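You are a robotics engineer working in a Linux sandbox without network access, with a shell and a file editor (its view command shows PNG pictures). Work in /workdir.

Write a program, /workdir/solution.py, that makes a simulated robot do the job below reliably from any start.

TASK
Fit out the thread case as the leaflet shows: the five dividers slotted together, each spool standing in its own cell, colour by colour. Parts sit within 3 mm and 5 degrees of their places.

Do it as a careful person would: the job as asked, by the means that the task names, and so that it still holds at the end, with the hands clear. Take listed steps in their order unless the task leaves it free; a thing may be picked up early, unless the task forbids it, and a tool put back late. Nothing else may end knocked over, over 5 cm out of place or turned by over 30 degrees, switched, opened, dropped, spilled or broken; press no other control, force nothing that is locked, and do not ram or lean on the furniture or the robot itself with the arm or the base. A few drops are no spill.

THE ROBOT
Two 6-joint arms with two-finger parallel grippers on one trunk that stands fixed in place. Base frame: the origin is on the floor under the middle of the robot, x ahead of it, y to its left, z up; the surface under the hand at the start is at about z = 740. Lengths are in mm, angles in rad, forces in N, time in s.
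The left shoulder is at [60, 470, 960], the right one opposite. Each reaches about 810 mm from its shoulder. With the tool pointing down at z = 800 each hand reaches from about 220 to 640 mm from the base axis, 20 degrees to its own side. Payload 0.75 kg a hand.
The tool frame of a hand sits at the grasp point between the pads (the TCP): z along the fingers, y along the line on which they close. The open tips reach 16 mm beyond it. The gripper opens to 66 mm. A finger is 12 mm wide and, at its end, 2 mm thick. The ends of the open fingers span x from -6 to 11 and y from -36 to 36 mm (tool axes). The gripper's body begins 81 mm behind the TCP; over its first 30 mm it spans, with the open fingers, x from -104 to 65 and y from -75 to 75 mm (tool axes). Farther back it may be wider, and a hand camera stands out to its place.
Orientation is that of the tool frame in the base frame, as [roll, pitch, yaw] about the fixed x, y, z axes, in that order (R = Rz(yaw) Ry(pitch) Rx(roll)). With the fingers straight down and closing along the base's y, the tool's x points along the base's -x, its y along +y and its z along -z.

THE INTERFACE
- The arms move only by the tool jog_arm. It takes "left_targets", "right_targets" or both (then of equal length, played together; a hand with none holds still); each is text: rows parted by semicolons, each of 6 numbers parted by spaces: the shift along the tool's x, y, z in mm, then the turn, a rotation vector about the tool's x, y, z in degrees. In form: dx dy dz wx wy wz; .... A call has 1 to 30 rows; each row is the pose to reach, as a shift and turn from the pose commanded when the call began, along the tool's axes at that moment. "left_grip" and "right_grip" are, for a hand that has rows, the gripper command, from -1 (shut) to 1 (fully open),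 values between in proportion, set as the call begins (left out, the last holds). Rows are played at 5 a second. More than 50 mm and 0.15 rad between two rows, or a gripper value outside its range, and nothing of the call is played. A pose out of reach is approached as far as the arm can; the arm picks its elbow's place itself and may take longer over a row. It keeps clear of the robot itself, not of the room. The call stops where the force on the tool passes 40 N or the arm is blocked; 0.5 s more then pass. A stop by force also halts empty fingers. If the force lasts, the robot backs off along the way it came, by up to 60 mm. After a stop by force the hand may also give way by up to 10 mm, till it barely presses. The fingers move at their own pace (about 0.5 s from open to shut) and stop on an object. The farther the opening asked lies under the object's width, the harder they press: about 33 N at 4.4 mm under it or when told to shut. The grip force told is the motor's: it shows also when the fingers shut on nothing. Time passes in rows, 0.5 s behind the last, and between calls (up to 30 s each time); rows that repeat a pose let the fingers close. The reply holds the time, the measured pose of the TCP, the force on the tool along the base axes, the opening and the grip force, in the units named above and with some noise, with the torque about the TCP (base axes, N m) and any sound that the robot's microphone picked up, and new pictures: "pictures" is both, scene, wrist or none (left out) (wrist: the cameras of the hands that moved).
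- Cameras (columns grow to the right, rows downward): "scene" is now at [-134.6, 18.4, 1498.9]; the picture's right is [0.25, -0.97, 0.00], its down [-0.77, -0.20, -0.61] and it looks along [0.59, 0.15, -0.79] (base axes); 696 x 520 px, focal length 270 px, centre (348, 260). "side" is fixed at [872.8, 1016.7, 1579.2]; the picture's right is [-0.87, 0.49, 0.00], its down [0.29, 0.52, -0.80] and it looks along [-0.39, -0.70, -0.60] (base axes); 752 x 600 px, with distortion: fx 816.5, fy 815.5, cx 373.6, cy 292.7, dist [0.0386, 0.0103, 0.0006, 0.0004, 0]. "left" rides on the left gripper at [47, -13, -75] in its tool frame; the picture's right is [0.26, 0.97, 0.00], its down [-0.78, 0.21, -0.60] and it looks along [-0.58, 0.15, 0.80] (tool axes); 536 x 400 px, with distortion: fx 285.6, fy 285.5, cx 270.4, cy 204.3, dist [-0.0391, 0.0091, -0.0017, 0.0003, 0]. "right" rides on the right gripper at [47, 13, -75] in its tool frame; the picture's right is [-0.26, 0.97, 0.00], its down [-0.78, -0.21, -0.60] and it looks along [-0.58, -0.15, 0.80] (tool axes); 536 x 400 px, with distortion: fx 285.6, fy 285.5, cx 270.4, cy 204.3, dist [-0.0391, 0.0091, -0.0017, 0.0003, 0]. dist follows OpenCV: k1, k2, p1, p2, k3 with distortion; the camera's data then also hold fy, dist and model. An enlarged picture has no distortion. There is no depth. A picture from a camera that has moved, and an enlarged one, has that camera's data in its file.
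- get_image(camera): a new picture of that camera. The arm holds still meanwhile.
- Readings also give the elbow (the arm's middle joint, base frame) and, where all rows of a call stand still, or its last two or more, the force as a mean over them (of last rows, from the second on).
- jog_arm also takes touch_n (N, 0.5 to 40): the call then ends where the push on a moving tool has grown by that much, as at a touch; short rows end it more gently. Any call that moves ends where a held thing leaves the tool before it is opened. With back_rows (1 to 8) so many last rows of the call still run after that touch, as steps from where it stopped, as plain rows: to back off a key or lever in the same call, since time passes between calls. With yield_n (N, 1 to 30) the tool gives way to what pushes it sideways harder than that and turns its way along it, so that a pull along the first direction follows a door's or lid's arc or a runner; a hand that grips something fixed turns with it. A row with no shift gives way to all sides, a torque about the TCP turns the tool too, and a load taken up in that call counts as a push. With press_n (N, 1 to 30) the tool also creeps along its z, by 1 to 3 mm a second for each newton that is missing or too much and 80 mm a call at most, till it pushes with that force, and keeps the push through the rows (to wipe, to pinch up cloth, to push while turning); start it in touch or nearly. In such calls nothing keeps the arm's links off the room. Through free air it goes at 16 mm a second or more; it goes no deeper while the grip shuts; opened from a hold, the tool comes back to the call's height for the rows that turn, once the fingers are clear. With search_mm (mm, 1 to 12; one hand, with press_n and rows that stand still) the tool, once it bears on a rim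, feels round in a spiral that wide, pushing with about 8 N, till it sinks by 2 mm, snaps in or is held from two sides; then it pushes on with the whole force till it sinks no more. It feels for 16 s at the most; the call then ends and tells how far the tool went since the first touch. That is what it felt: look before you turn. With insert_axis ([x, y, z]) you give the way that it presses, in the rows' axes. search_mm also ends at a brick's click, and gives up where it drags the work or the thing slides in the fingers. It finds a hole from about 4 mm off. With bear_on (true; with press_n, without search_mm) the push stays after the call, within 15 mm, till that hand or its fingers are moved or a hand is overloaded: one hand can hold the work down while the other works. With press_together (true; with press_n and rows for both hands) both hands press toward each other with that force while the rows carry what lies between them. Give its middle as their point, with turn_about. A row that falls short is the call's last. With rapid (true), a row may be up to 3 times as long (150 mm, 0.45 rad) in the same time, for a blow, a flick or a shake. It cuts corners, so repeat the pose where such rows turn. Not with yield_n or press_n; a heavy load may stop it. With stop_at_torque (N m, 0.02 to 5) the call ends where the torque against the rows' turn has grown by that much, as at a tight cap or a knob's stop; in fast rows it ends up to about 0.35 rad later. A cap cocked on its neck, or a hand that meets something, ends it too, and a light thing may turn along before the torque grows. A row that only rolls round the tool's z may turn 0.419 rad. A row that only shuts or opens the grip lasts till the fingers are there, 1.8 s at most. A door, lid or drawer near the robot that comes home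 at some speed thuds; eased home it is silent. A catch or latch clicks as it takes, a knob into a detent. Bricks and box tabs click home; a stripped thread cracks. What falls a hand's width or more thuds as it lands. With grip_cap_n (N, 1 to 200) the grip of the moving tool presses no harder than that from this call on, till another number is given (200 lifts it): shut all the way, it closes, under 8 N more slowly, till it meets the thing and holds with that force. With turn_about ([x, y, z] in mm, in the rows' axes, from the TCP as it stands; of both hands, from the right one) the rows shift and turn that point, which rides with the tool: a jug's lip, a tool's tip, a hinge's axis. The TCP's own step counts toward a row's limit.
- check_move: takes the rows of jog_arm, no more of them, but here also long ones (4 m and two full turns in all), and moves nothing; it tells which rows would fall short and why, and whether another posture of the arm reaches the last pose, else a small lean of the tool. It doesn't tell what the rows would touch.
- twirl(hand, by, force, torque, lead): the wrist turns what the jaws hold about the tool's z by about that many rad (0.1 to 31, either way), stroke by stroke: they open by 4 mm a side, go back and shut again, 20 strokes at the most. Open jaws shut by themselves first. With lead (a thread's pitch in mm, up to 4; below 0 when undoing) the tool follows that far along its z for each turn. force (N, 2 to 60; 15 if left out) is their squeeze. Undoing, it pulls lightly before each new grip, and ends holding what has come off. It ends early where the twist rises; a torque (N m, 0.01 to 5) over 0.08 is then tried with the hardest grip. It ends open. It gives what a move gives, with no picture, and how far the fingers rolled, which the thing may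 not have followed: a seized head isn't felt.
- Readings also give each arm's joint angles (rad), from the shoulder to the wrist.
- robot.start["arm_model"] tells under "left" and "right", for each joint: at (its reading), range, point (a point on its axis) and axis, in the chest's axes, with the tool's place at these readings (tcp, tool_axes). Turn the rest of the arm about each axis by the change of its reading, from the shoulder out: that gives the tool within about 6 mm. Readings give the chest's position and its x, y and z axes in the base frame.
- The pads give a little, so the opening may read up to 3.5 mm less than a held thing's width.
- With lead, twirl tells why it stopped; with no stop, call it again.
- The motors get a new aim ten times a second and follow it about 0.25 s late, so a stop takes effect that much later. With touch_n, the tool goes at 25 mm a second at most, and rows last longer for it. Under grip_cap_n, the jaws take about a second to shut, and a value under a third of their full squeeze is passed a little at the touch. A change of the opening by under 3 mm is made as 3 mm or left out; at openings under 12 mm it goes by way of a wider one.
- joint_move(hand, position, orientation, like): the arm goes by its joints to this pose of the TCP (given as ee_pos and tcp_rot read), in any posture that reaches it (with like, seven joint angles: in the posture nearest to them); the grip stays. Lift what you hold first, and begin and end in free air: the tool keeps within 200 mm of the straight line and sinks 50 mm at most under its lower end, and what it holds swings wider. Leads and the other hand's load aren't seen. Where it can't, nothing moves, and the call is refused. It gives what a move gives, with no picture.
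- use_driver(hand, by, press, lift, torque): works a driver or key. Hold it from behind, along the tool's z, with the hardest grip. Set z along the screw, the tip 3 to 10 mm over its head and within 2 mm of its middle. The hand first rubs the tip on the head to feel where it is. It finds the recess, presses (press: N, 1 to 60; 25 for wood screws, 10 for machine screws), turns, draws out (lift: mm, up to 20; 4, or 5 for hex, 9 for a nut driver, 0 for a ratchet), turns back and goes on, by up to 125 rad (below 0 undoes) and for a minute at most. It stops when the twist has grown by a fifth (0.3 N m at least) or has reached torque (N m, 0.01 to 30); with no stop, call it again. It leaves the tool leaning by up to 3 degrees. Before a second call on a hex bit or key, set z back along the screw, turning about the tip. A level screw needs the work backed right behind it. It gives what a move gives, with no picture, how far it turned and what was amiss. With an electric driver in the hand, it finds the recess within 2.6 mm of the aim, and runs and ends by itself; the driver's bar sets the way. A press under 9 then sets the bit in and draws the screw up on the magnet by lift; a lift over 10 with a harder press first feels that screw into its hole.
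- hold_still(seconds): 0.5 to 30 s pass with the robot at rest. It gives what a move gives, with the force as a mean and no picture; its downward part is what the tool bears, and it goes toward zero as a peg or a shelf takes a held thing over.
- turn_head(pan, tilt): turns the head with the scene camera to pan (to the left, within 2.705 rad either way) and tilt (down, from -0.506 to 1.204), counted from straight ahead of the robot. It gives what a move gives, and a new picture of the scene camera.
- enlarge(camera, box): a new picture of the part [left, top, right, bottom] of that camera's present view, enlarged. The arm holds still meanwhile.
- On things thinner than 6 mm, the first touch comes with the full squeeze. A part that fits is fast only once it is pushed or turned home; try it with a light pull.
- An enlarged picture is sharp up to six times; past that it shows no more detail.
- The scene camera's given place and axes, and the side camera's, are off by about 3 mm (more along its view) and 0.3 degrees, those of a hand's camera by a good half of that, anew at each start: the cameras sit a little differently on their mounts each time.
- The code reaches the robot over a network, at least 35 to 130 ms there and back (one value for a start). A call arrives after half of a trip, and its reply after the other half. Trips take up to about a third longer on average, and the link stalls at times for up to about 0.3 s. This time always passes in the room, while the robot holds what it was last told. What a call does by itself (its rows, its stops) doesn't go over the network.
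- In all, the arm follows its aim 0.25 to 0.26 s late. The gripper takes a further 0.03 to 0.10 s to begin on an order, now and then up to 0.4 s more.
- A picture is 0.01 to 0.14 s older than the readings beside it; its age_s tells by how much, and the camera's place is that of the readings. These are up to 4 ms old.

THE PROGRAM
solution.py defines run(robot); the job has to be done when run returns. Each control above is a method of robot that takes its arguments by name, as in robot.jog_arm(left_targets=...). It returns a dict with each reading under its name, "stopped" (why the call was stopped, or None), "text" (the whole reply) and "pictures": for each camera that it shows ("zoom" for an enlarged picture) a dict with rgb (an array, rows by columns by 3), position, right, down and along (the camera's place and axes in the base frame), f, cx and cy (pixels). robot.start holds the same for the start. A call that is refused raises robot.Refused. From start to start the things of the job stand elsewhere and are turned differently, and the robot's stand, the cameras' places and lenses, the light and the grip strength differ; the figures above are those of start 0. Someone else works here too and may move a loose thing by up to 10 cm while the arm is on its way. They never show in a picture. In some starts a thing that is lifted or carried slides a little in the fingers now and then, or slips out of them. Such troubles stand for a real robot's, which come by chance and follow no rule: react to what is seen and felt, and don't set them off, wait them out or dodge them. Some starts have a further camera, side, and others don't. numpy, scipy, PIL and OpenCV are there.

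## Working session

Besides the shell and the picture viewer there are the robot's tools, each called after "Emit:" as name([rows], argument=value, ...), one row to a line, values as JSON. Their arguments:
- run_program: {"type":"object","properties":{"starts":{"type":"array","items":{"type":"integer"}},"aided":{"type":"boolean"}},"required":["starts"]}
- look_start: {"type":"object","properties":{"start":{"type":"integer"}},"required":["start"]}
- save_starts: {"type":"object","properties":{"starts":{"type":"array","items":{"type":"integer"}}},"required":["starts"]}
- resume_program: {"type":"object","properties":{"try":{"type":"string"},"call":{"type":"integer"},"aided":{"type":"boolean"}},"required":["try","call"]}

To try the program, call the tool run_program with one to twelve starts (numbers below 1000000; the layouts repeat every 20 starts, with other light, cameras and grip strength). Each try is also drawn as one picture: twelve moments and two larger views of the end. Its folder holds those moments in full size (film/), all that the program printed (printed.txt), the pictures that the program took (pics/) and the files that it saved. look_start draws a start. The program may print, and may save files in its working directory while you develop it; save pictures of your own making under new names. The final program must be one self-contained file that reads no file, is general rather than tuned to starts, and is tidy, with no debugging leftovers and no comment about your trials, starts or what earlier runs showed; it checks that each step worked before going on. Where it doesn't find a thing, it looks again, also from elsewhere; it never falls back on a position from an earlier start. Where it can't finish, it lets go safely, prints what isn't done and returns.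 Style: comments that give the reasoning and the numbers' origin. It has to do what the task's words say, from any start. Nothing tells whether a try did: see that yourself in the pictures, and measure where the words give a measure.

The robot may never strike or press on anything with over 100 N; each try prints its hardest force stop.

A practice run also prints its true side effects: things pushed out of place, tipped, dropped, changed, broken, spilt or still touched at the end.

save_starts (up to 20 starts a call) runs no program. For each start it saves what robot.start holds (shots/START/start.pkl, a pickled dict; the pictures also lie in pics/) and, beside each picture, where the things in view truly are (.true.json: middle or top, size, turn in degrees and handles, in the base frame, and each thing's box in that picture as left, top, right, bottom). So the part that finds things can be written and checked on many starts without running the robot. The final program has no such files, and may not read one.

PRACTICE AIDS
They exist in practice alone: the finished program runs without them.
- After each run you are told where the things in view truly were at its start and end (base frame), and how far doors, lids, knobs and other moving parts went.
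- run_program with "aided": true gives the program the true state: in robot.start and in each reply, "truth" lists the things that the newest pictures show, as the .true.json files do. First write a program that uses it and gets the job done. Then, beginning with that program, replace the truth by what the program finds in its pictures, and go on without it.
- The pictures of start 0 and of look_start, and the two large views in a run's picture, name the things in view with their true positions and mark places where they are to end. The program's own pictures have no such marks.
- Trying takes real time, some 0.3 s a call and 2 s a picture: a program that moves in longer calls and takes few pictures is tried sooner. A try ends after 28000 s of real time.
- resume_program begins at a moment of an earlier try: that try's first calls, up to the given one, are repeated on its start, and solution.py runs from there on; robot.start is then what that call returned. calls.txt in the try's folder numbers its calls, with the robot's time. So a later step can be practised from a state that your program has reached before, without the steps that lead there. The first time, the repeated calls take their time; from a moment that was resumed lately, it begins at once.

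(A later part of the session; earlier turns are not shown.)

```bash
cd /workdir; cat src/e_room.py
```

```text
# ---------------------------------------------------------------------------------------------
# The room: where everything is believed to be, and the looks that keep that true.
# ---------------------------------------------------------------------------------------------

# The leaflet's steps 4 to 6: the rows from the back to the knob, each from left to right.
COLOURS = ("red", "orange", "yellow", "green", "teal", "blue", "purple", "pink",
           "brown", "white", "grey", "black")
SURE, DOUBTFUL = 0.62, 0.4          # shares of an outline: right fits reach 0.7, wrong ones 0.3


def turns(step, start=0, stop=180):
    return [turn(Z * angle * DEG) for angle in np.arange(start, stop, step)]


FALLEN = 0.2                        # a part that leans by more (rad) does not stand
SPOOL_RESTS = ([np.eye(4)], turns(22.5) @ LYING)
DIVIDER_RESTS = ([], turns(6) @ shift(z=15),
                 [yaw @ shift(z=height) @ turn(X * roll * DEG)
                  for yaw in turns(6) for roll, height in ((90, 2), (45, 12), (-45, 12))])


class Room:
    def __init__(self, robot):
        self.robot = robot
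        self.arms = self.left, self.right = Arm(robot, "left"), Arm(robot, "right")
        self.case, self.rack = Body("case", case_shape()), Body("rack", rack_shape())
        self.board, self.leaflet = Body("board", board_shape()), Body("leaflet", leaflet_shape())
        self.dividers = [Body(kind + " divider", divider_shape(kind == "long"))
                         for kind in ("long", "long", "short", "short", "short")]
        self.spools = [Body(colour + " spool", spool_shape(colour)) for colour in COLOURS]
        self.balance = {name: Picture(data).balance() for name, data in robot.start["pictures"].items()}
        self.table = self.surround = None
        self.scene = None                   # the head camera's whole view
        self.home = None                    # where the case stood at first

    @property
    def parts(self):
        """The things found so far whose shapes are known well enough to measure by."""
        return [body for body in (self.case, self.rack, self.board, *self.dividers, *self.spools)
                if body.pose is not None]

    @property
    def bodies(self):
        return self.parts + [DECK, self.surround] + [self.leaflet] * (self.leaflet.pose is not None)

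    def nearest(self, point):
        return min(self.arms, key=lambda arm: norm(arm.root[:3, 3] - point))

    def with_load(self, body):
        return [body] + [other for other in self.bodies if other.on is body]

    def put(self, body, pose):
        for other in self.with_load(body)[1:]:
            other.pose = pose @ inv(body.pose) @ other.pose
        body.pose = pose

    def ground(self, point):
        """What lies under a point; None for the bare table."""
        return next((body for body in (self.case, self.rack, self.board)
                     if body.distance([*point[:2], TABLE + 6])[0] < 0), None)

    # ----- Pictures

    def hide_arms(self, picture, own=None):
        cube = np.array(list(itertools.product((-1, 1), repeat=3)))
        for arm in self.arms:
            pieces = hand_pieces(arm.side, arm.width).reshape(-1, 8, 1, 3)
            for piece in pieces[:6] + 1.5 * cube if arm is own else pieces + 3 * cube:
                picture.hide(carry(arm.pose, piece.reshape(-1, 3)))
            joints = carry(arm.root, chain(arm.q + arm.bend(arm.q))[2])
            for link in () if arm is own else (joints[1:3], joints[2:4]):
                picture.hide((link[:, None] + 42 * cube).reshape(-1, 3))
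        return picture

    def zoom(self, point, radius):
        """An enlarged picture of the head camera round a point."""
        (pixel,), (depth,) = self.scene.project(point)
        half = np.maximum(radius * self.scene.focal[0] / depth, 58) * np.array([1, 0.75])
        pixel = np.clip(pixel, half + 1, self.scene.size - half - 1)
        box = [int(number) for number in (*(pixel - half), *(pixel + half))]
        data = self.robot.enlarge(camera="scene", box=box)["pictures"]["zoom"]
        picture = Picture(data, self.balance["scene"])
        picture.pose = self.scene.pose
        return self.hide_arms(picture)

    def snap(self, arm):
        """A picture of the hand's camera; the row that stands still lets the arm come to rest."""
        data = arm.follow([arm.goal], push=arm.push, pictures="wrist")["pictures"][arm.side]
        picture = Picture(data, self.balance[arm.side])
        picture.pose = arm.pose @ arm.mount
        return self.hide_arms(picture, arm)

    def tone_of(self, body, stuff, pictures):
        """The tones that the pictures show where that stuff of a body should be in view, and the
        stuffs that would be seen there without the body."""
        seen, behind, points = [], [], carry(body.pose, body.shape.inside(stuff))
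        others = [other for other in self.bodies if other is not body]
        for picture in pictures:
            eye, pixels = picture.pose[:3, 3], picture.project(points)[0]
            _, met, face = cast([body] + others, eye, unit(points - eye))
            own = (met == stuff) & (face < 100) & picture.shows(pixels)
            seen.append(tones(picture.colours(pixels[None])[0, own]))
            behind.append(cast(others, eye, unit(points[own] - eye))[1])
        return np.vstack(seen), np.concatenate(behind)

    # ----- Finding things

    def test(self, body, pictures, reach, few=1):
        """Fit a body, with its load, near where it is put, and tell how well that fits. It counts
        for less if it rests on so few points that they may fit by chance."""
        looks = [(picture, self.with_load(body)) for picture in pictures]
        share, count = Fit(looks, self.bodies, [self.play(body, reach / 2.4)], reach, 6).support()
        return share * min(1, count / few)

    def plausible(self, body, pictures):
        """Whether a part, as it is put, is not just something else that has much the same outline."""
        others, birch = [other for other in self.bodies if other is not body], STUFF["birch"]
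        if body in self.dividers:
            points = carry(body.pose, body.shape.inside(birch))
            room = np.min([points[:, 2] - TABLE] + [other.distance(points) for other in others], 0)
            tone, behind = self.tone_of(body, birch, pictures)
            votes = np.sign(likeness(tone, birch) - likeness(tone, behind))
            return (room < -1.5).mean() < 0.1 and votes.sum() > 0.2 * len(votes)
        if body not in self.spools:
            return True
        axis = carry(body.pose, np.outer((17, 30, 43), Z))
        tone, _ = self.tone_of(body, body.shape.stuff[1], pictures)
        if not len(tone) or any(other.distance(axis).min() < 11 for other in others):
            return False
        seen = min((*COLOURS, "oak", "birch"),
                   key=lambda name: norm((np.median(tone, 0) - TONES[name]) / (0.3, 0.07, 0.1)))
        names = {seen, COLOURS[self.spools.index(body)]}
        return len(names) == 1 or names == {"white", "grey"}

    def choose(self, body, poses, pictures, reach, enough=SURE):
        """Put the body at the pose that fits best, if any does, and tell how well."""
        before, best = body.pose, (0, body.pose)
        for pose in poses:
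            self.put(body, pose)
            share = self.test(body, pictures, reach, 80 if body in self.dividers else 20)
            if share > max(best[0], DOUBTFUL * enough / SURE) and self.plausible(body, pictures):
                best = (share, body.pose)
            if best[0] > enough + 0.2:
                break
        if best[1] is None:
            body.pose = None
        else:
            self.put(body, best[1])
        return best[0]

    def find_furniture(self, pictures):
        """The case, the rack, the leaflet and the board: where they were, or else anywhere."""
        view = TopView(pictures, 8)
        for body, rests, enough in ((self.case, turns(10), SURE), (self.rack, turns(10), 0.5),
                                    (self.leaflet, turns(4, -40, 41) @ LEANING, 0.35),
                                    (self.board, turns(10), 0.5)):
            before = body.pose
            if before is not None and self.choose(body, [before], pictures, 6, enough * 1.2):
                continue
            others = [other for other in self.bodies if other not in self.with_load(body)]
            guesses = view.guesses(body.shape, rests, others, self.table, 9)
            if not self.choose(body, guesses, pictures, 20, enough):
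                raise Trouble(f"the {body.name} is not to be seen")
            if before is not None and before[:3, 0] @ body.pose[:3, 0] < 0:
                self.put(body, body.pose @ HALF_TURN)
            elif before is None and body is self.rack:      # its two bars are not evenly placed
                self.choose(body, body.pose @ BOTH_WAYS, pictures, 4, 0.7)

    def resting(self, part, guesses, eye):
        """Set each guess down, along the line of sight, on whatever it could rest on there. The
        highest comes first, since a lower one may fit only because much of it is hidden."""
        for guess in guesses:
            middle, margin = carry(guess, part.shape.middle), part.shape.radius / 6
            for base, height in ((self.case, RIM), (self.rack, COMB), (self.case, FLOOR),
                                 (self.rack, PLANK), (self.board, PLANK), (None, 0)):
                way = (eye - middle) * height / (eye - middle)[2]
                if any(self.ground(middle + way + margin * aside) is base for aside in (X, -X, Y, -Y)):
                    yield shift(*way) @ guess
                    if lean(guess) > FALLEN:
                        yield shift(*way) @ part.upended(guess)

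    def stayed(self, body, pictures):
        """Whether a body is where it was, for all that the pictures can tell."""
        if body.pose is None or body.slot is not None or body.on in self.arms:
            return body.pose is not None
        if sum(Edges(picture, body, self.bodies, 3, 5).count for picture in pictures) < 12:
            return True
        pose, middle = body.pose, body.middle
        same = self.test(body, pictures, 3) > 0.5 and norm(body.middle - middle) < 3
        body.pose = pose
        return same

    def find_part(self, part, pictures, view, likely=()):
        """Seek a part where it was, then standing, then lying; tells whether it is surely found."""
        others = [body for body in self.bodies if body is not part]
        part.on = None
        enough = SURE if part in self.spools else 0.8       # long straight edges often fit by chance
        for rests in SPOOL_RESTS if part in self.spools else DIVIDER_RESTS:
            guesses = view.guesses(part.shape, rests, others, self.table, 12)
            poses = [] if part.pose is None else [part.pose]
            poses += [*likely, *self.resting(part, guesses, view.eye)]
            part.pose, likely = None, ()
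            share = self.choose(part, poses, pictures, 8, enough)
            if share and lean(part.pose) > FALLEN:          # upended, it fits nearly as well
                fits = [(self.choose(part, [pose], pictures, 8, enough), part.pose)
                        for pose in (part.pose, part.upended(part.pose))]
                share, part.pose = max(fits, key=by_score)
            if share > enough and lean(part.pose) < FALLEN:
                break
        if share and part in self.spools:
            part.on = self.ground(part.middle)
        elif share:
            x, y, z = carry(inv(self.rack.pose), part.middle)
            if lean(part.pose) < FALLEN and abs(x) < 25 and abs(y) < 75 and abs(z - PLANK - 15) < 4:
                part.pose, part.on = self.rack.pose @ shift(x, y, PLANK + 15), self.rack
        return share > enough

    def find_spools(self, pictures):
        view = TopView(pictures, 4)
        # The strong colours come first, so that they are out of the way for the others.
        white, grey = (self.spools[COLOURS.index(colour)] for colour in ("white", "grey"))
        lost = [spool for spool in self.spools if not self.stayed(spool, pictures)]
        for spool in sorted(lost, key=lambda spool: spool in (white, grey)):
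            self.find_part(spool, pictures, view)
        # White and grey differ in brightness alone; the brightest parts read 5.0 and 4.55.
        light = [self.tone_of(spool, spool.shape.stuff[1], pictures)[0][:, 0]
                 if spool.pose is not None else () for spool in (white, grey)]
        light = [np.percentile(part, 85) if len(part) > 50 else 4.8 for part in light]
        if light[1] > light[0] + 0.05 and white in lost and grey in lost:
            white.pose, white.on, grey.pose, grey.on = grey.pose, grey.on, white.pose, white.on

    def level_camera(self, pictures):
        """The parts' known sizes tell the head camera's true height and tilt."""
        freedoms = [leeway([self.scene, *pictures], (0, 0, 6), (0.7, 0.7, 0))]
        freedoms += [sliding([body], 15, 1) for body in self.parts]
        for _ in range(2):
            Fit([(picture, self.parts) for picture in pictures], self.bodies, freedoms, 3)

    def find_knob(self, pictures):
        """The case looks the same both ways round but for its knob, which is far yellower than
        anything it may be seen against."""
        yellow = []
        for _ in range(2):
            tone, _ = self.tone_of(self.case, STUFF["brass"], pictures)
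            yellow.append((tone[:, 2] > 0.75).sum() / (len(tone) + 10))
            self.case.pose = self.case.pose @ HALF_TURN
        if yellow[1] > yellow[0]:
            self.case.pose = self.case.pose @ HALF_TURN

    def find_dividers(self, pictures):
        slots = [self.rack.pose @ shift(0, y, PLANK + 15) for y in RACK_AT]
        for divider, slot in zip(self.dividers, slots):
            if divider.pose is None:
                divider.pose, divider.on = slot, self.rack
        for divider in self.dividers:
            if not self.stayed(divider, pictures):
                self.find_part(divider, pictures, TopView(pictures, 6), slots)

    def survey(self):
        """Find everything with the head camera; the arms have to be out of the way."""
        first = self.home is None
        if first:
            data = self.robot.turn_head(pan=0.0, tilt=0.9)["pictures"]["scene"]
            self.scene = self.hide_arms(Picture(data, self.balance["scene"]))
            self.table = TopView([self.scene], 8).table()
            self.surround = Body("surround", surround_shape(*self.table.shape.half[:2]), self.table.pose)
        pictures = [self.zoom((430, y, TABLE), 340) for y in (380, -380, 0)]
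        self.find_furniture(pictures)
        self.find_dividers(pictures)
        self.find_spools(pictures)
        if first:
            self.level_camera(pictures)
            self.find_knob([self.zoom(self.case.middle, 190)])
            self.home = self.case.pose

    def play(self, body, scale):
        """How a body may have shifted since it was last measured."""
        axes = body.pose[:3, :3]
        if body.on in self.arms:        # the pads fix it crosswise, but it can slide between them
            return leeway([body], (1.2 * scale, 0.1, 1.2 * scale), (0.3, 2 * scale, 0.2),
                          body.on.pose[:3, :3])
        if body.slot is not None:
            return leeway([body], (0.3, 0.3, 0), (0.7, 0, 0.1), axes)
        if body in self.dividers and body.on is self.rack:
            return leeway([body], (scale, 0.4, 0), (1, 0, 0.2), axes)
        if body in self.dividers:
            return leeway([body], scale, np.multiply(scale, (3, 1, 1)), axes)
        if body in self.spools and lean(body.pose) > FALLEN:
            return leeway([body], np.multiply(scale, (1.5, 1.5, 0.6)), np.multiply(scale, (1.5, 1.5, 4)))
        return sliding(self.with_load(body), 1.2 * scale, 130 * scale / body.shape.radius)

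    def look(self, arm, *wanted, wide=False, at=None):
        """Measure the hand, its load and the things round it, by its camera and the head's. The
        wanted bodies have to be found; in doubt, or if wide, they are sought farther afield too."""
        wrist = self.snap(arm)
        head = self.zoom(wanted[0].middle if wanted else at, 180)
        parts = self.parts
        for body in parts:
            body.pose = body.pose if body.slot is None else self.case.pose @ body.slot
        things, fits = [wrist, *parts], []
        before = [thing.pose for thing in things]
        for scale in (1, 5):
            hand, slopes = arm.freedom([wrist, arm.held] if arm.held else [wrist])
            freedoms = [hand] + [self.play(body, scale if body in wanted else 0.4) for body in parts]
            reach = 4 * scale + 1.5 * norm(hand.basis * np.c_[[1, 1, 1, 100, 100, 100]])
            fit = Fit([(wrist, parts), (head, parts)], self.bodies, freedoms, reach, int(reach / 3))
            shares = [(fit.support(body, credit=10)[0], body.name) for body in wanted]
            share, name = min(shares + [(fit.support(picture=wrist, credit=10)[0], arm.side + " hand")])
            fits.append((fit.support()[1] - 2 * scale, share, name, hand, arm.doubt,
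                         [thing.pose for thing in things]))
            for thing, pose in zip(things, before):
                thing.pose = pose
            if share > SURE and not wide:
                break
            if fit.support(picture=wrist)[0] < SURE and scale == 1:
                arm.forget()
        _, share, name, hand, arm.doubt, poses = max(fits, key=by_score)
        if share > DOUBTFUL:
            for thing, pose in zip(things, poses):
                thing.pose = pose
            if arm.held:
                arm.hold = arm.mount @ inv(wrist.pose) @ arm.held.pose
            arm.learn(hand, slopes)
        elif wanted:
            wanted[0].missed += 1
            raise Trouble(f"the {name} is not where it was expected")
        return [wrist, head]
```

```bash
cd /workdir; cat src/g_job.py
```

```text
# ---------------------------------------------------------------------------------------------
# The dividers.
# ---------------------------------------------------------------------------------------------

# Where the parts belong, in the case's frame and in the leaflet's order.
SLOTS = ([shift(0, y, RIM - 15) for y in LONG_AT]
         + [shift(x, 0, RIM - 15) @ turn(Z * np.pi / 2) for x in SHORT_AT])
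CELLS = [shift(PITCH * (k % 4 - 1.5), PITCH * (1 - k // 4), FLOOR) for k in range(12)]
THREAD = 33.6                       # a spool's diameter
LEANS = (0, 12, 22, 30, 36)         # leaning towards its shoulder, a hand reaches farther
BOTH_WAYS = np.array([np.eye(4), HALF_TURN])
PASSING = 4.0                       # the cost of passing a divider on to the other arm
DRAG = np.array([9, 9, 3, 0, 0, 0.25])      # the most to pull with: twice what the case needs


def slanted(half, forward, height, slant, aside=(0, 0)):
    """A divider in its slot's frame, placed by the lower corner of its leading (+x) end: that is
    moved forward, and up to a height over the rim; slant is how much higher the other corner is,
    and aside moves each of the two sideways."""
    return (shift(half + forward, aside[0], 15 + height)
            @ turn(np.array([0, slant, aside[0] - aside[1]]) / (2 * half)) @ shift(-half, 0, 15))


def divider_grasps(divider):
    """Tool poses between a divider's middle notches, tips 20 mm under its upper edge, and their
    costs: the more the hand leans, the less its camera sees of the divider."""
    if isinstance(divider.on, Arm):
        return inv(divider.on.hold)[None], np.zeros(1)
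    places = (-26, 26) if divider.shape.half[0] > 100 else (0,)
    return (np.array([shift(along, 0, 11) @ tilted(tilt) for along in places for tilt in LEANS]),
            (np.array(LEANS * len(places)) / 30) ** 2)


class Fitter(Mover):
    placed = False                  # whether the case stands where it is to be filled and left
    hemmed_in = None                # a part that the fingers cannot get round as things stand

    def plan_slot(self, arm, divider, slot, grasp):
        """The cost of putting a divider into a slot with a grasp, and which way round."""
        slots = self.case.pose @ slot @ BOTH_WAYS
        start = arm.strain(slots @ slanted(divider.shape.half[0], -10, 22, 26) @ grasp)
        cost, way = self.best(arm, slots @ grasp, 12, 35, [divider], start / 2)
        return cost, slot @ BOTH_WAYS[way or 0]

    def plan_divider(self, arm, divider, slot):
        """The cost of the best way to bring a divider to a slot, and the pose that takes it."""
        plans = []
        for grasp, extra in zip(*divider_grasps(divider)):
            picks = divider.pose @ BOTH_WAYS @ grasp
            cost, way = (0, 0) if divider is arm.held else self.best(arm, picks, 4 + GAPE, 50, [divider])
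            plans.append((extra + cost + self.plan_slot(arm, divider, slot, grasp)[0], picks[way or 0]))
        return min(plans, key=by_score)

    def open_slots(self):
        """The dividers still to go in, each with a slot. Those of a kind are alike, so whichever
        is at hand goes first. The slots nearest the rack stay open longest, for passing on."""
        dividers = [divider for divider in self.dividers if divider.slot is None]
        dividers.sort(key=lambda one: (one.name, one.on not in self.arms, one.missed,
                                       one.on is self.rack))
        shoulder = (inv(self.case.pose) @ self.nearest(self.rack.middle).root)[:3, 3]
        slots = [slot for slot in SLOTS if all(one.slot is not slot for one in self.dividers)]
        slots.sort(key=lambda slot: (slot[1, 0], -norm(slot[:3, 3] - shoulder)))
        return list(zip(dividers, slots))

    def plan_passage(self, arm, divider, slot):
        """As plan_divider, and the slot to go to: that one, or else a nearer one from which the
        other arm can take the divider on."""
        direct = (*self.plan_divider(arm, divider, slot), slot)
        near = [near for one, near in self.open_slots() if one.name == divider.name][-1]
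        if direct[0] < PASSING or near is slot:
            return direct
        cost, tool = self.plan_divider(arm, divider, near)
        waiting = Body(divider.name, divider.shape, self.case.pose @ near)
        cost += PASSING + self.plan_divider(self.other(arm), waiting, slot)[0]
        return min(direct, (cost, tool, near), key=by_score)

    def slot_in(self, arm, slot):
        """A groove leaves half a millimetre of play, less than the arm can hold. So the ends go
        in one by one, each swaying a little under a light push until it finds its groove."""
        divider = arm.held
        half = divider.shape.half[0]

        def tool(*place):
            return self.case.pose @ slot @ slanted(half, *place) @ inv(arm.hold)

        def corners(wide=False):
            """The two lower corners: how far forward of and beside their places, and above the rim."""
            self.look(arm, self.case, divider, wide=wide)
            ends = np.array([(half, 0, -15), (-half, 0, -15)])
            return (carry(inv(self.case.pose @ slot) @ divider.pose, ends) - ends - 30 * Z).T

        def push(forward, down=0):
            return np.r_[forward * (self.case.pose @ slot)[:3, 0] - down * Z, 0, 0, 0]

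        def circling(stage, rounds):
            """The share of the way, and two offsets that go round, wider with each try."""
            tries[stage] += 1
            angles = np.arange(1, 6 * rounds + 1) * np.pi / 3
            return zip(angles / angles[-1], *(1 + tries[stage]) * np.array([np.sin(angles), np.cos(angles)]))

        tries = collections.Counter()
        self.go(arm, tool(-10, 22, 26))
        forward, aside, height = corners(wide=True)
        while height.max() > -27.5 and tries["down"] < 5:
            if max(tries.values(), default=0) > 5:
                raise Trouble(f"the {divider.name} does not go into its grooves")
            if height[0] > -3 or abs(aside).max() > 6 or forward[0] < -14:
                # Dip the leading corner into the case, short of the wall.
                tries["dip"] += 1
                if height.min() < 0:
                    arm.line(raised(arm.pose, 4 - height.min()), 6)
                arm.settle(tool(-10, 5, 26), 2)
                corners()
                arm.settle(tool(-9, -8, 26), 2)
            elif height[1] < -4.5 and abs(aside[1]) < 2.5:
                # Both ends are in. At a slant of 8 mm it would wedge, so level it and go by steps.
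                top = height.max()
                arm.trace([tool(along * (share < 1) / 2, max(top - 13 * share, -30), 0, (across / 2,) * 2)
                           for share, across, along in circling("down", 3)], push=push(0, tries["down"] / 2))
            elif forward[0] > -2.5:
                # The leading end is in. Bring the other close over its groove, then feel for that.
                arm.line(tool(0, -8, 12), 6, push=push(1))
                off = corners()[1, 1]
                arm.trace([tool(0, -8, 11 - 11 * share, (0, (1 - share / 2) * 1.4 * across - off))
                           for share, across, _ in circling("rear", 4)], push=push(1))
            else:
                arm.settle(tool(-9, -8, 26), 1.2)
                arm.trace([tool(-8 + 6.5 * share, -8, 26, (across, across))
                           for share, across, _ in circling("front", 3)], push=push(0.6))
            forward, aside, height = corners()
        self.let_go(arm, 9, 45)
        if corners()[2].max() > -28:
            raise Trouble(f"the {divider.name} is not right down")

    def case_places(self, distances, angles):
        """Poses of the case at these distances from its home, turned by these angles."""
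        return np.array([twisted(self.home, np.r_[way[:3, 0] * distance, Z * angle * DEG])
                         for distance in distances for way in turns(15, stop=360) for angle in angles])

    def case_room(self, goal):
        """The least room that the case has on its straight way to a pose."""
        twist, outline = twist_to(goal, self.case.pose), self.case.shape.outline(Z, 14)[0]
        outline = outline[(abs(outline[:, :2]) >= OUTER).any(1)]
        points = np.vstack([carry(twisted(self.case.pose, share * twist), outline) for share in (0.4, 0.7, 1)])
        return min(-self.table.distance(points).max() + 15, points[:, 0].min() - 200,
                   *(body.distance(points).min() for body in self.bodies
                     if body not in self.with_load(self.case)))

    def drag(self, goal):
        """Slide the case to a pose by a grip on its wall."""
        start, twist = self.case.pose, twist_to(goal, self.case.pose)
        if norm(twist * (1, 1, 1, 100, 100, 100)) < 10:
            return
        walls = [shift(x, 82) for x in (-78, -26, 26, 78)]
        walls += [shift(108, y) @ turn(Z * np.pi / 2) for y in SHORT_AT]
        grips = np.array([side @ wall @ way @ shift(z=RIM - 4) @ tilted(tilt)
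                          for side in BOTH_WAYS for wall in walls for way in BOTH_WAYS for tilt in LEANS])
        # A pull that misses the middle by d turns the case by d / (80 mm)^2 for each mm it goes.
        miss = (np.cross(grips[:, :3, 3] @ start[:3, :3].T, twist[:3])[:, 2] - 80 ** 2 * twist[5]) / (norm(twist[:3]) + 10)
        plans = [(*self.best(arm, start @ grips, 12 + GAPE, 50, (), (miss / 25) ** 2 + self.effort(arm, goal @ grips, 50)), arm)
                 for arm in self.arms if not arm.held]
        _, number, arm = min(plans, key=by_score)
        if number is None:
            raise Trouble("the case's wall is out of reach")
        self.acquaint(arm)
        self.take(arm, self.case, self.case.pose @ grips[number], 12, 50)
        start, twist = self.case.pose, twist_to(goal, self.case.pose)
        grip, push = inv(start) @ arm.pose, TOUCHING
        for share in (*np.linspace(0, 1, 3 + int(norm(twist[:3]) / 10))[1:], 1, 1):
            aim = twisted(start, share * twist) @ grip
            arm.line(aim, push=push)
            # The hand gives about 6 mm to a newton, so this finds the friction in a few steps.
            push = np.clip(push + twist_to(aim, arm.pose) * (0.13, 0.13, 0.06, 0, 0, 4), -DRAG, DRAG)
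            self.put(self.case, twisted(start, twist_to(arm.pose @ inv(grip), start) * (1, 1, 0, 0, 0, 1)))
        arm.follow([arm.q] * 3, push=TOUCHING)
        self.let_go(arm, GAPE, 50)
        self.look(arm, self.case, wide=True)

    def free_places(self, places, costs):
        """The numbers of the places that the case can be slid to, the cheapest first."""
        return (k for k in np.argsort(costs) if np.isfinite(costs[k]) and self.case_room(places[k]) > 15)

    def fetch_case(self, arm, pairs):
        """Draw the case to where the arm can bring each of these dividers to its slot with ease."""
        start = self.case.pose
        self.placed = False
        places = self.case_places((18, 32, 60, 85, 110, 140, 170, 200), (0, -12, 12, -25, 25, -40, 40))
        twists = np.array([twist_to(place, self.home) for place in places])
        away = norm(twists[:, :3], axis=1)
        costs = away / 70 + abs(twists[:, 5]) * 6 + 2 * (away > 40)
        rough = costs.copy()
        for _, kind in itertools.groupby(pairs, key=lambda pair: pair[0].name):
            dividers, slots = zip(*kind)
            grasps, extra = divider_grasps(dividers[-1])
            tools = ((places[:, None] @ slots)[:, :, None] @ BOTH_WAYS)[:, :, :, None] @ grasps
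            own, onward = ((self.effort(one, tools, 50) + extra).min((2, 3)).T
                           for one in (arm, self.other(arm)))
            rough += np.minimum(own, own.min(0) + PASSING + onward).sum(0)
        best = (np.inf, None)
        for k in itertools.islice(self.free_places(places, rough), 20):
            if rough[k] < best[0]:
                self.put(self.case, places[k])
                best = min(best, (costs[k] + sum(self.plan_passage(arm, *pair)[0] for pair in pairs), k),
                           key=by_score)
                self.put(self.case, start)
        if best[1] is None:
            raise Trouble("the case cannot be brought within reach")
        self.drag(places[best[1]])

    def at_home(self, pose):
        """The case is to end within 50 mm and 30 degrees of where it stood; this keeps a margin."""
        away = twist_to(pose, self.home)
        return norm(away[:3]) < 42 and abs(away[5]) < 23 * DEG

    def return_case(self):
        """Slide the case back home by the shortest way that leaves all cells within reach. A hand
        that leans by 20 degrees reaches 660 mm from its shoulder."""
        places = np.r_[[self.case.pose], self.case_places((0, 15, 28, 37), (0, -9, 9, -18, 18))]
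        cells = (places[:, None] @ CELLS)[..., :2, 3]
        reach = np.min([norm(cells - arm.root[:2, 3], axis=2) for arm in self.arms], 0).max(1)
        costs = [norm(twist_to(place, self.case.pose) * (1, 1, 1, 0, 0, 150))
                 + norm(twist_to(place, self.home) * (1, 1, 1, 0, 0, 100)) ** 2 / 40
                 if self.at_home(place) else np.inf for place in places]
        costs += np.maximum(reach - 660, 0) ** 2 / 10 + 30 * (np.arange(len(places)) > 0)
        self.drag(next((places[k] for k in self.free_places(places, costs)), self.home))
        self.placed = self.at_home(self.case.pose)

    def need_room(self, part, cost):
        """A cramped grasp is tried only after making room has not helped."""
        if np.isinf(cost) or cost > CRAMPED and part.missed < 2:
            self.hemmed_in = part
            part.missed += 1
            raise Trouble(f"the {part.name} cannot be taken as it lies")

    def pick_flat(self, divider):
        """Take a fallen divider by its two long edges, the fingertips down on what it lies on."""
        places = np.array([-26, 26, -78, 78] if divider.shape.half[0] > 100 else [-58, 58])
        tools = divider.pose @ [side @ shift(x) @ turn(X * np.pi / 2) @ shift(z=16) @ way @ DOWN
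                                for x in places for side in BOTH_WAYS for way in BOTH_WAYS]
        extra = np.repeat(places / 60, 4) ** 2
        cost, number, arm = min(((*self.best(arm, tools, 40, 60, [divider], extra), arm)
                                 for arm in self.arms), key=by_score)
        self.need_room(divider, cost)
        self.acquaint(self.other(arm))
        self.acquaint(arm)
        self.pick(arm, divider, tools[number] @ shift(z=3), 30, 60, 10)

    def hand_over(self, divider, slot):
        """The other hand takes a divider that is held by its edges by the faces, towards its other
        end. The two meet at right angles, each leaning by 45 degrees."""
        giver, taker = divider.on, self.other(divider.on)
        grasps = [shift(26 * (divider.shape.half[0] > 100), 0, 11) @ tilted(tilt) for tilt in LEANS]
        onward = [min(self.plan_slot(taker, divider, slot, grasp)[0], 12) for grasp in grasps]
        grasps = BOTH_WAYS[int(inv(giver.hold)[0, 3] > 0)] @ grasps
        meetings = np.array([shift(x, y, TABLE + 160) @ yaw @ turn(X * roll * DEG)
                             for x in (340, 410, 480) for y in (-60, 0, 60)
                             for yaw in turns(15, stop=360) for roll in (45, -45)])
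        extra = self.effort(giver, meetings @ inv(giver.hold), 60)[:, None] + onward
        _, number = self.best(taker, np.concatenate(meetings[:, None] @ grasps), 30, 60, [divider],
                              extra.ravel())
        if number is None:
            raise Trouble(f"the hands cannot meet to pass the {divider.name}")
        meeting, grasp = divmod(number, len(grasps))
        self.go(giver, meetings[meeting] @ inv(giver.hold))
        self.look(giver, divider, wide=True)
        self.pick(taker, divider, divider.pose @ grasps[grasp], 4, 60, 26)

    def arm_for(self, divider, slot):
        if divider.on in self.arms:
            return divider.on
        arm = self.nearest(divider.middle)
        if self.ground(divider.middle) is not self.case:
            return arm
        return min(arm, self.other(arm), key=lambda one: self.plan_divider(one, divider, slot)[0])

    def fit_divider(self):
        divider, slot = self.open_slots()[0]
        if divider.on not in self.arms and (divider.on is not self.rack or divider.missed):
            self.search(divider)
            if lean(divider.pose) > 50 * DEG:
                self.pick_flat(divider)
        if divider.on in self.arms and divider.on.grip > 15:
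            self.hand_over(divider, slot)
        arm = self.arm_for(divider, slot)
        self.acquaint(arm)
        # An empty case is easiest to move, so that is the time to see to all five.
        pairs = [pair for pair in self.open_slots() if pair[0] is divider
                 or pair[0].on is self.rack and self.arm_for(*pair) is arm]
        wanted, limit = (pairs, 3.5) if len(pairs) == len(SLOTS) and not arm.held else (pairs[:1], 14)
        if any(self.plan_passage(arm, *pair)[0] > limit for pair in wanted):
            self.fetch_case(arm, pairs)
        slot = self.open_slots()[0][1]
        cost, tool, goal = self.plan_passage(arm, divider, slot)
        if np.isinf(cost):
            raise Trouble(f"the {divider.name} or its slot is out of reach")
        if not arm.held:
            self.pick(arm, divider, tool, 4, 50)
        self.slot_in(arm, self.plan_slot(arm, divider, goal, inv(arm.hold))[1])
        if goal is slot:
            divider.slot = slot
```

```bash
cd /workdir; cat src/h_job.py
```

```text
# ---------------------------------------------------------------------------------------------
# The spools, and the job as a whole.
# ---------------------------------------------------------------------------------------------

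# Grasps across the thread, by the angle between the fingers and the spool's axis. From above they
# take it high up, which keeps them out of the cell; from the side they take it at the middle and
# with their tips, which keeps them off the table.
ANGLES = np.outer((0, 12, 21, 28, 35, 41, 42, 50, 70, 90, 105, 120), (1, -1)).ravel()[1:]
STEEP = np.digitize(abs(ANGLES), (42, 55))
AROUND = np.array(turns(10, stop=360))
SPOOL_GRASPS = np.array([AROUND @ shift(z=(50, 38, 30)[kind]) @ tilted(angle) @ shift(z=(0, -2, -9)[kind])
                         for angle, kind in zip(ANGLES, STEEP)])
NARROW = 12.0                       # how much wider than a spool the fingers open where room is short
GAPES = np.where(STEEP == 2, NARROW, GAPE)


def uneven(tools):
    """The cost of having one finger lower than the other."""
    return (tools[..., 2, 1] / 0.2) ** 2


class Job(Fitter):
    checked = False                 # whether the case was gone over since the last spool went in

    def free_spots(self, part, rests):
        """Poses in which a part could be left for a moment, each with a cost for being hemmed in."""
        points = TopView.grid(np.arange(270, 560, 30), np.arange(-570, 571, 30)).reshape(-1, 3) + Z * TABLE
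        on_board = (abs(carry(inv(self.board.pose), points)[:, :2]) < self.board.shape.half[:2] - 25).all(1)
        points[on_board] += Z * PLANK
        room = np.min([np.where(on_board & (body is self.board), np.inf, body.distance(points + 4 * Z))
                       for body in self.bodies if body is not part] + [-self.table.distance(points)], 0)
        return [(shift(*point) @ rest, (45 / gap) ** 2)
                for point, gap in zip(points, room) for rest in rests
                if gap > part.shape.radius - 3 + 12 * lean(rest)]

    def plan_way(self, spool, goal, spots):
        """The cheapest way to the goal, straight or by way of one of the spots; with no goal, to
        any spot from which the spool can be stood up. The room for the hand takes long to work
        out, so that is done only for the grasps of whichever way is the cheapest so far."""
        places = np.array([spool.pose, spool.pose if goal is None else goal] + [pose for pose, _ in spots])
        tools = places[:, None, None] @ SPOOL_GRASPS
        costs = np.stack([(self.effort(arm, tools, 70) + uneven(tools)).min(2) for arm in self.arms], 1)
        if goal is None:
            costs[1] = np.where(STEEP < 2, 0, np.inf)
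        detours, checked = np.array([np.inf, np.inf if goal is None else 0] + [2 + cost for _, cost in spots]), {}
        while True:
            there, onward = costs[0] + costs, costs + costs[1]
            onward[1] = 0
            total = there.min((1, 2)) + onward.min((1, 2)) + detours
            place = total.argmin()
            first, second = (np.unravel_index(leg[place].argmin(), leg.shape[1:]) for leg in (there, onward))
            needed = [(0, *first), (place, *first)] + [(place, *second), (1, *second)] * int(place > 1)
            needed = [key for key in needed if key not in checked and (key[0] != 1 or goal is not None)]
            if np.isinf(total[place]):
                return (np.inf,)
            if not needed:
                self.note(spool.name, first[0], ANGLES[first[1]], total[place].round(1), "" if place == 1 else places[place][:2, 3].round(), "L" * int(lean(places[place])))
                return there[place].min(), self.arms[first[0]], tools[0, first[1], checked[0, *first]], GAPES[first[1]], places[place]
            for key in needed:
                costs[key], checked[key] = self.best(self.arms[key[1]], tools[key[::2]],
                                                     THREAD + (NARROW if key[0] == 1 else GAPES[key[2]]), 70,
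                                                     [spool], uneven(tools[key[::2]]))

    def plan_spool(self, spool, goal):
        """The arm, the pose that takes the spool, and where to put it: straight into its cell, or
        else, to be taken anew, upright or at least lying at a better place."""
        cost, *plan = self.plan_way(spool, goal, self.free_spots(spool, [np.eye(4)]))
        if cost > (11 if spool.source is None else CRAMPED) and lean(spool.pose) > FALLEN:
            cost, *plan = self.plan_way(spool, None, self.free_spots(spool, turns(45, stop=360) @ LYING))
        self.need_room(spool, cost)
        return plan

    def plan_held(self, arm, goal):
        """Where a spool that is in the hand already can go as it is held: best into its cell."""
        spots = [(goal, -12)] + self.free_spots(arm.held, [np.eye(4), *turns(45, stop=360) @ LYING])
        tools = np.array([pose for pose, _ in spots])[:, None] @ AROUND @ inv(arm.hold)
        extra = uneven(tools) + np.c_[[cost + 5 * lean(pose) for pose, cost in spots]]
        _, number = self.best(arm, np.concatenate(tools), THREAD + 7, 72, (), extra.ravel())
        if number is None:
            raise Trouble(f"the {arm.held.name} cannot be set down as it is held")
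        return spots[number // len(AROUND)][0]

    def note(self, *words):
        pass

    def set_down(self, arm, place):
        """Lower the held spool onto a place, centre it just above, and let go."""
        spool, base = arm.held, self.ground(carry(place, arm.held.shape.middle)) or self.table
        wanted = (self.case, spool) if base is self.case else (spool,)
        tools = place @ AROUND @ inv(arm.hold)
        _, number, gape = min(((*self.best(arm, tools, THREAD + gape, 72, (), uneven(tools) + 24 / gape), gape)
                               for gape in (GAPE, NARROW, 7)), key=by_score)
        if number is None:
            raise Trouble(f"the {spool.name} cannot be set down as it is held")
        place = inv(base.pose) @ place @ AROUND[number]

        def tool(height):
            return shift(z=height) @ base.pose @ place @ inv(arm.hold)

        self.go(arm, tool(72))
        self.look(arm, *wanted, wide=True)
        arm.settle(tool(40), 3)
        arm.settle(tool(9), 3)
        self.look(arm, *wanted)
        within = 1.1 if base is self.case else 4
        for _ in range(4):
            arm.settle(tool(2), within, 6)
            self.look(arm, *wanted)
            off = spool.middle - carry(base.pose @ place, spool.shape.middle)
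            if norm(off[:2]) < within and off[2] < 4:
                break
        self.let_go(arm, gape + 1, 60)
        spool.pose = shift(*off[:2]) @ base.pose @ place
        self.measure(arm, spool)

    def misfit(self, spool):
        """How far a spool's foot or top is from where it belongs."""
        if spool.pose is None or spool.on is not self.case:
            return np.inf
        ends, cell = np.outer((0, SPOOL_HEIGHT), Z), CELLS[self.spools.index(spool)]
        return norm(carry(inv(self.case.pose @ cell) @ spool.pose, ends) - ends, axis=1).max()

    def measure(self, arm, *spools):
        """Look at spools; those within the task's 3 mm, less the measuring error, are seated."""
        for spool in spools:
            spool.slot = None
        self.look(arm, *spools, *[self.case] * (spools[0].on is self.case))
        for spool in spools:
            if self.misfit(spool) < 2.3:
                spool.slot = inv(self.case.pose) @ spool.pose

    def inspect(self, *spools):
        middle = np.mean([spool.middle for spool in spools], 0)
        arm = self.nearest(middle)
        self.acquaint(arm)
        if not self.view(arm, middle, 190) and not self.view(arm, middle, 260):
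            raise Trouble(f"the {spools[0].name} is too far off to be measured")
        self.measure(arm, *spools)

    def check_case(self):
        """A finger may have nudged a neighbour: measure all spools anew, half the case at a time."""
        for side in (-1, 1):
            self.inspect(*(spool for spool, cell in zip(self.spools, CELLS) if cell[0, 3] * side > 0))
        self.checked = True

    def fit_spool(self, spool, cell):
        self.acquaint(self.nearest(self.board.middle))
        if spool.on not in self.arms and (spool.pose is None or lean(spool.pose) > FALLEN or spool.missed):
            self.search(spool)
        if self.misfit(spool) < 6:                  # nearly right: measure again before meddling
            self.inspect(spool)
            if spool.slot is not None:
                return
        self.checked = False
        if spool.on in self.arms:
            arm, place = spool.on, self.plan_held(spool.on, self.case.pose @ cell)
        else:
            arm, tool, gape, place = self.plan_spool(spool, self.case.pose @ cell)
            self.pick(arm, spool, tool, THREAD, 70, gape)
        self.set_down(arm, self.case.pose @ cell if self.ground(place[:3, 3]) is self.case else place)

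    def make_room(self):
        """Move away whichever loose thing is nearest to the part that is hemmed in."""
        part, self.hemmed_in = self.hemmed_in, None
        if part.pose is None:
            return
        points = carry(part.pose, part.shape.outline(Z, 9)[0])
        loose = [spool for spool in self.spools if spool in self.parts and spool.slot is None]
        gap, body = min(((body.distance(points).min(), body) for body in (self.case, *loose)
                         if body is not part), key=by_score)
        if gap < 30 and body is not self.case:
            arm, tool, gape, place = self.plan_spool(body, None)
            self.acquaint(arm)
            self.pick(arm, body, tool, THREAD, 70, gape)
            self.set_down(arm, place)
        elif gap < 30 and self.ground(part.middle) is not self.case:
            nearby = [shift(*40 * way[:3, 0]) @ self.case.pose for way in turns(15, stop=360)]
            self.drag(max(self.case_places([37], (0, -18, 18)) if self.placed else nearby,
                          key=self.case_room))

    def steps(self):
        """What is left to do, in the leaflet's order: each a name, a method and its arguments."""
        if self.hemmed_in:
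            yield f"make room round the {self.hemmed_in.name}", self.make_room
        for number in range(sum(divider.slot is not None for divider in self.dividers), len(SLOTS)):
            yield f"slot in {self.dividers[number].name} {number + 1}", self.fit_divider
        if not self.placed:
            yield "put the case back", self.return_case
        for spool, cell in zip(self.spools, CELLS):
            if spool.slot is None:
                yield f"stand the {spool.name} in its cell", self.fit_spool, spool, cell
        if not self.checked:
            yield "check the case", self.check_case

    def withdraw(self):
        """Take the hands out of whatever they were at; what they still hold stays in them."""
        for arm in self.arms:
            if norm(arm.goal - arm.rest) > 0.01:
                arm.follow([arm.q] * 3, push=TOUCHING)
                if arm.held and arm.width < arm.grip - 2:
                    arm.held.pose = arm.held.on = arm.held = None
                if arm.held:
                    arm.line(raised(arm.pose, max(0, TABLE + 130 - arm.pose[2, 3])), strict=False)
                else:
                    self.let_go(arm, 10, max(0, TABLE + 120 - arm.pose[2, 3]))
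                    self.park(arm)

    def put_back(self):
        """Set down what a hand still holds: where it was taken, or else on a free spot."""
        for arm in (arm for arm in self.arms if arm.held):
            rests = SPOOL_RESTS if arm.held in self.spools else DIVIDER_RESTS
            rests = [way @ rest for kind in rests for rest in kind[::3] for way in BOTH_WAYS]
            spots = [arm.held.source] + [pose for pose, _ in self.free_spots(arm.held, rests)]
            tools = np.array(spots) @ inv(arm.hold)
            extra = uneven(tools) + 10 * (np.arange(len(spots)) > 0)
            tool = tools[self.best(arm, tools, arm.width + 8, 60, (), extra)[1] or 0]
            self.go(arm, raised(tool, 60))
            arm.line(tool, 8, push=TOUCHING)
            self.let_go(arm, 8, 60)

    def work(self):
        """Go through the steps. After any mishap the hands draw back and the table is looked over."""
        tries, lost = collections.Counter(), True
        while step := next(self.steps(), None):
            name, method, *arguments = step
            if tries[name] == 10:
                print("Not done:", "; ".join(step[0] for step in self.steps()))
                break
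            try:
                if lost:
                    self.withdraw()
                    self.survey()
                    lost = False
                    continue
                method(*arguments)
            except (Trouble, self.robot.Refused) as trouble:
                print(f"While trying to {name}: {trouble}")
                lost = True
            tries[name] += 1
        for finish in (self.put_back, self.withdraw):
            with contextlib.suppress(Trouble, self.robot.Refused):
                finish()


def run(robot):
    Job(robot).work()
```

```bash
cd /workdir; sed -n '/!! DROP/,$p' runs/017_start151/trace.txt | cut -c1-150 | head -150
```

```text
(no output)
```

```bash
cd /workdir; cat dev/see.py dev/ed.py; ls dev
```

```text
"""see.py run call... : redo the looks that ended at these calls and draw them into v/a.png"""
from redo import *
from harness import rel
import glob
for f in glob.glob('/workdir/v/*.png'): os.remove(f)
args=[a for a in sys.argv[1:] if a[0]!='-']; run=args[0]; r=Stub(run); S={s[0]+2:s for s in states(run) if s[1]=='look'}; ims=[]
for n in map(int,args[1:]):
    J,a,k=restore(S[n],r)
    try: J.look(*a,**k)
    except Trouble as e: print(e)
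    fit=FITS[-1]; print(n,*[(b.name,round(fit.support(b)[0],2),rel(J,b)) for b in a[1:]])
    im=show(fit,1.3 if '-w' in sys.argv else 1.0); ims.append(im[:,:697] if '-w' in sys.argv else im); cv2.putText(ims[-1],str(n),(4,16),0,.6,(0,255,255),2)
sheet(ims,2 if '-w' in sys.argv else 1,'/workdir/v/a.png')
def edit(p,*pairs):
    p='/workdir/src/'+p; s=open(p).read()
    for a,b in pairs:
        assert s.count(a)==1,(p,a,s.count(a)); s=s.replace(a,b)
    open(p,'w').write(s)
def method(p,name,new):
    """replace a whole method or function"""
    import re
    p='/workdir/src/'+p; s=open(p).read()
    m=re.search(r'^( *)def '+name+r'\(.*?(?=\n\n\1[^ \n]|\n\n\n|\n*\Z)',s,re.S|re.M); assert m,name
    open(p,'w').write(s[:m.start()]+new.strip('\n')+s[m.end():] if new else s[:m.start()-2]+s[m.end():])
__pycache__
basic.py
cal_004_start10.pkl
cal_004_start6.pkl
colstat.py
div016.pkl
drop.py
dry.py
ed.py
fmt.sh
harness.py
jplot.py
mc.py
mcd.py
mcs.py
mkrooms.py
o1
o2
plot.py
redo.py
resurvey.py
rooms.pkl
s1.py
s2.py
sc2.py
score.py
search.pkl
see.py
show.py
slots.py
smoke.py
sol.py
sol_014.py
story.sh
t1.py
t2.py
t3.py
t4.py
t5.py
t6.py
t_arm.py
t_case.py
t_deck.py
t_div.py
t_dsurv.py
t_find.py
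t_g2.py
t_g3.py
t_g4.py
t_gain.py
t_guess.py
t_rack.py
t_replay.py
t_search.py
takes.py
util.py
why.py
```

```bash
cd /workdir; sed -n '/DROP/,$p' runs/017_start151/trace.txt | cut -c1-130 | head -90
```

```text
[120] !! While trying to slot in short divider 3: DROP 2 1.00
[120] WITHDRAW t=166
[125] SURVEY t=179
[128]   missing [] lying []
[128] FIT_DIVIDER t=179
[128] SEARCH t=179 short divider
[132]   r7 w88/560 m0.3 
[135]   r7 w87/316 m0.7 
[138]   r7 w87/276 m1.2 
[143]   r46 w84/489 m4.8 case 80/209 96/393 at(394.0 22.7 -168.1) 
[146]   r10 w79/551 m2.7 boar 87/99 96/222  
[149]   r8 w94/224 m2.4 
[152]   r8 w93/377 m0.7 
[156]   r7 w95/624 m0.6 
[159]   r6 w85/424 m0.8 
[162]   r6 w87/546 m0.4 
[168]   r7 w85/612 m0.6 
[174]   r6 w87/565 m1.3 
[179]   r7 w92/581 m1.3 
[183]   r7 w97/106 m0.2 
[186]   r6 w95/54 m0.4 
[189]   r6 w88/563 m0.7 
[195]   r7 w94/139 m0.7 
[201]   r6 w87/565 m0.1 
[206]   r7 w91/187 m0.3 
[206] !! While trying to slot in short divider 3: the short divider is not to be found
[206] WITHDRAW t=397
[210] SURVEY t=407
[213]   missing [] lying []
[213] FIT_DIVIDER t=407
[213] SEARCH t=407 short divider
[217]   r6 w88/562 m0.3 
[220]   r7 w84/306 m0.5 
[223]   r6 w88/281 m0.7 
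[228]   r7 w93/226 m0.9 
[231]   r7 w91/375 m0.3 
[235]   r6 w95/635 m0.5 
[238]   r6 w86/431 m0.5 
[241]   r6 w87/553 m0.3 
[247]   r6 w85/616 m0.4 
[253]   r6 w89/564 m0.3 
[258]   r6 w89/561 m0.6 
[262]   r7 w97/99 m0.9 
[265]   r6 w93/53 m0.2 
[268]   r6 w87/562 m0.2 
[274]   r7 w93/137 m0.4 
[280]   r6 w87/556 m0.3 
[285]   r7 w89/186 m0.2 
[285] !! While trying to slot in short divider 3: the short divider is not to be found
[285] WITHDRAW t=617
[289] SURVEY t=628
[292]   missing [] lying []
[292] FIT_DIVIDER t=628
[292] SEARCH t=628 short divider
[296]   r6 w88/558 m0.2 
[299]   r6 w91/337 m0.4 
[302]   r6 w87/284 m0.8 
[307]   r7 w94/223 m0.6 
[310]   r6 w92/382 m0.3 
[314]   r6 w95/631 m0.6 
[317]   r6 w85/425 m0.6 
[320]   r6 w87/544 m0.2 
[326]   r6 w85/622 m0.3 
[332]   r6 w87/564 m0.2 
[337]   r6 w91/579 m0.4 
[341]   r6 w97/101 m0.1 
[344]   r6 w95/58 m0.3 
[347]   r6 w90/583 m0.3 
[353]   r7 w94/132 m0.2 
[359]   r6 w89/568 m0.2 
[364]   r6 w88/171 m0.4 
[364] !! While trying to slot in short divider 3: the short divider is not to be found
[364] WITHDRAW t=845
[368] SURVEY t=856
[371]   missing [] lying []
[371] FIT_DIVIDER t=856
[371] SEARCH t=856 short divider
[375]   r6 w88/565 m0.1 
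[378]   r6 w91/341 m0.4 
[381]   r6 w88/287 m0.6 
[384]   r6 w84/639 m0.4 
[389]   r7 w95/217 m0.6 
[392]   r6 w92/379 m0.4 
[396]   r6 w96/632 m0.3 
[399]   r6 w85/419 m0.4 
[402]   r6 w88/556 m0.5 
[408]   r6 w86/623 m0.4 
[414]   r6 w88/559 m0.1 
[419]   r6 w91/574 m0.6 
[423]   r6 w97/93 m0.5 
```

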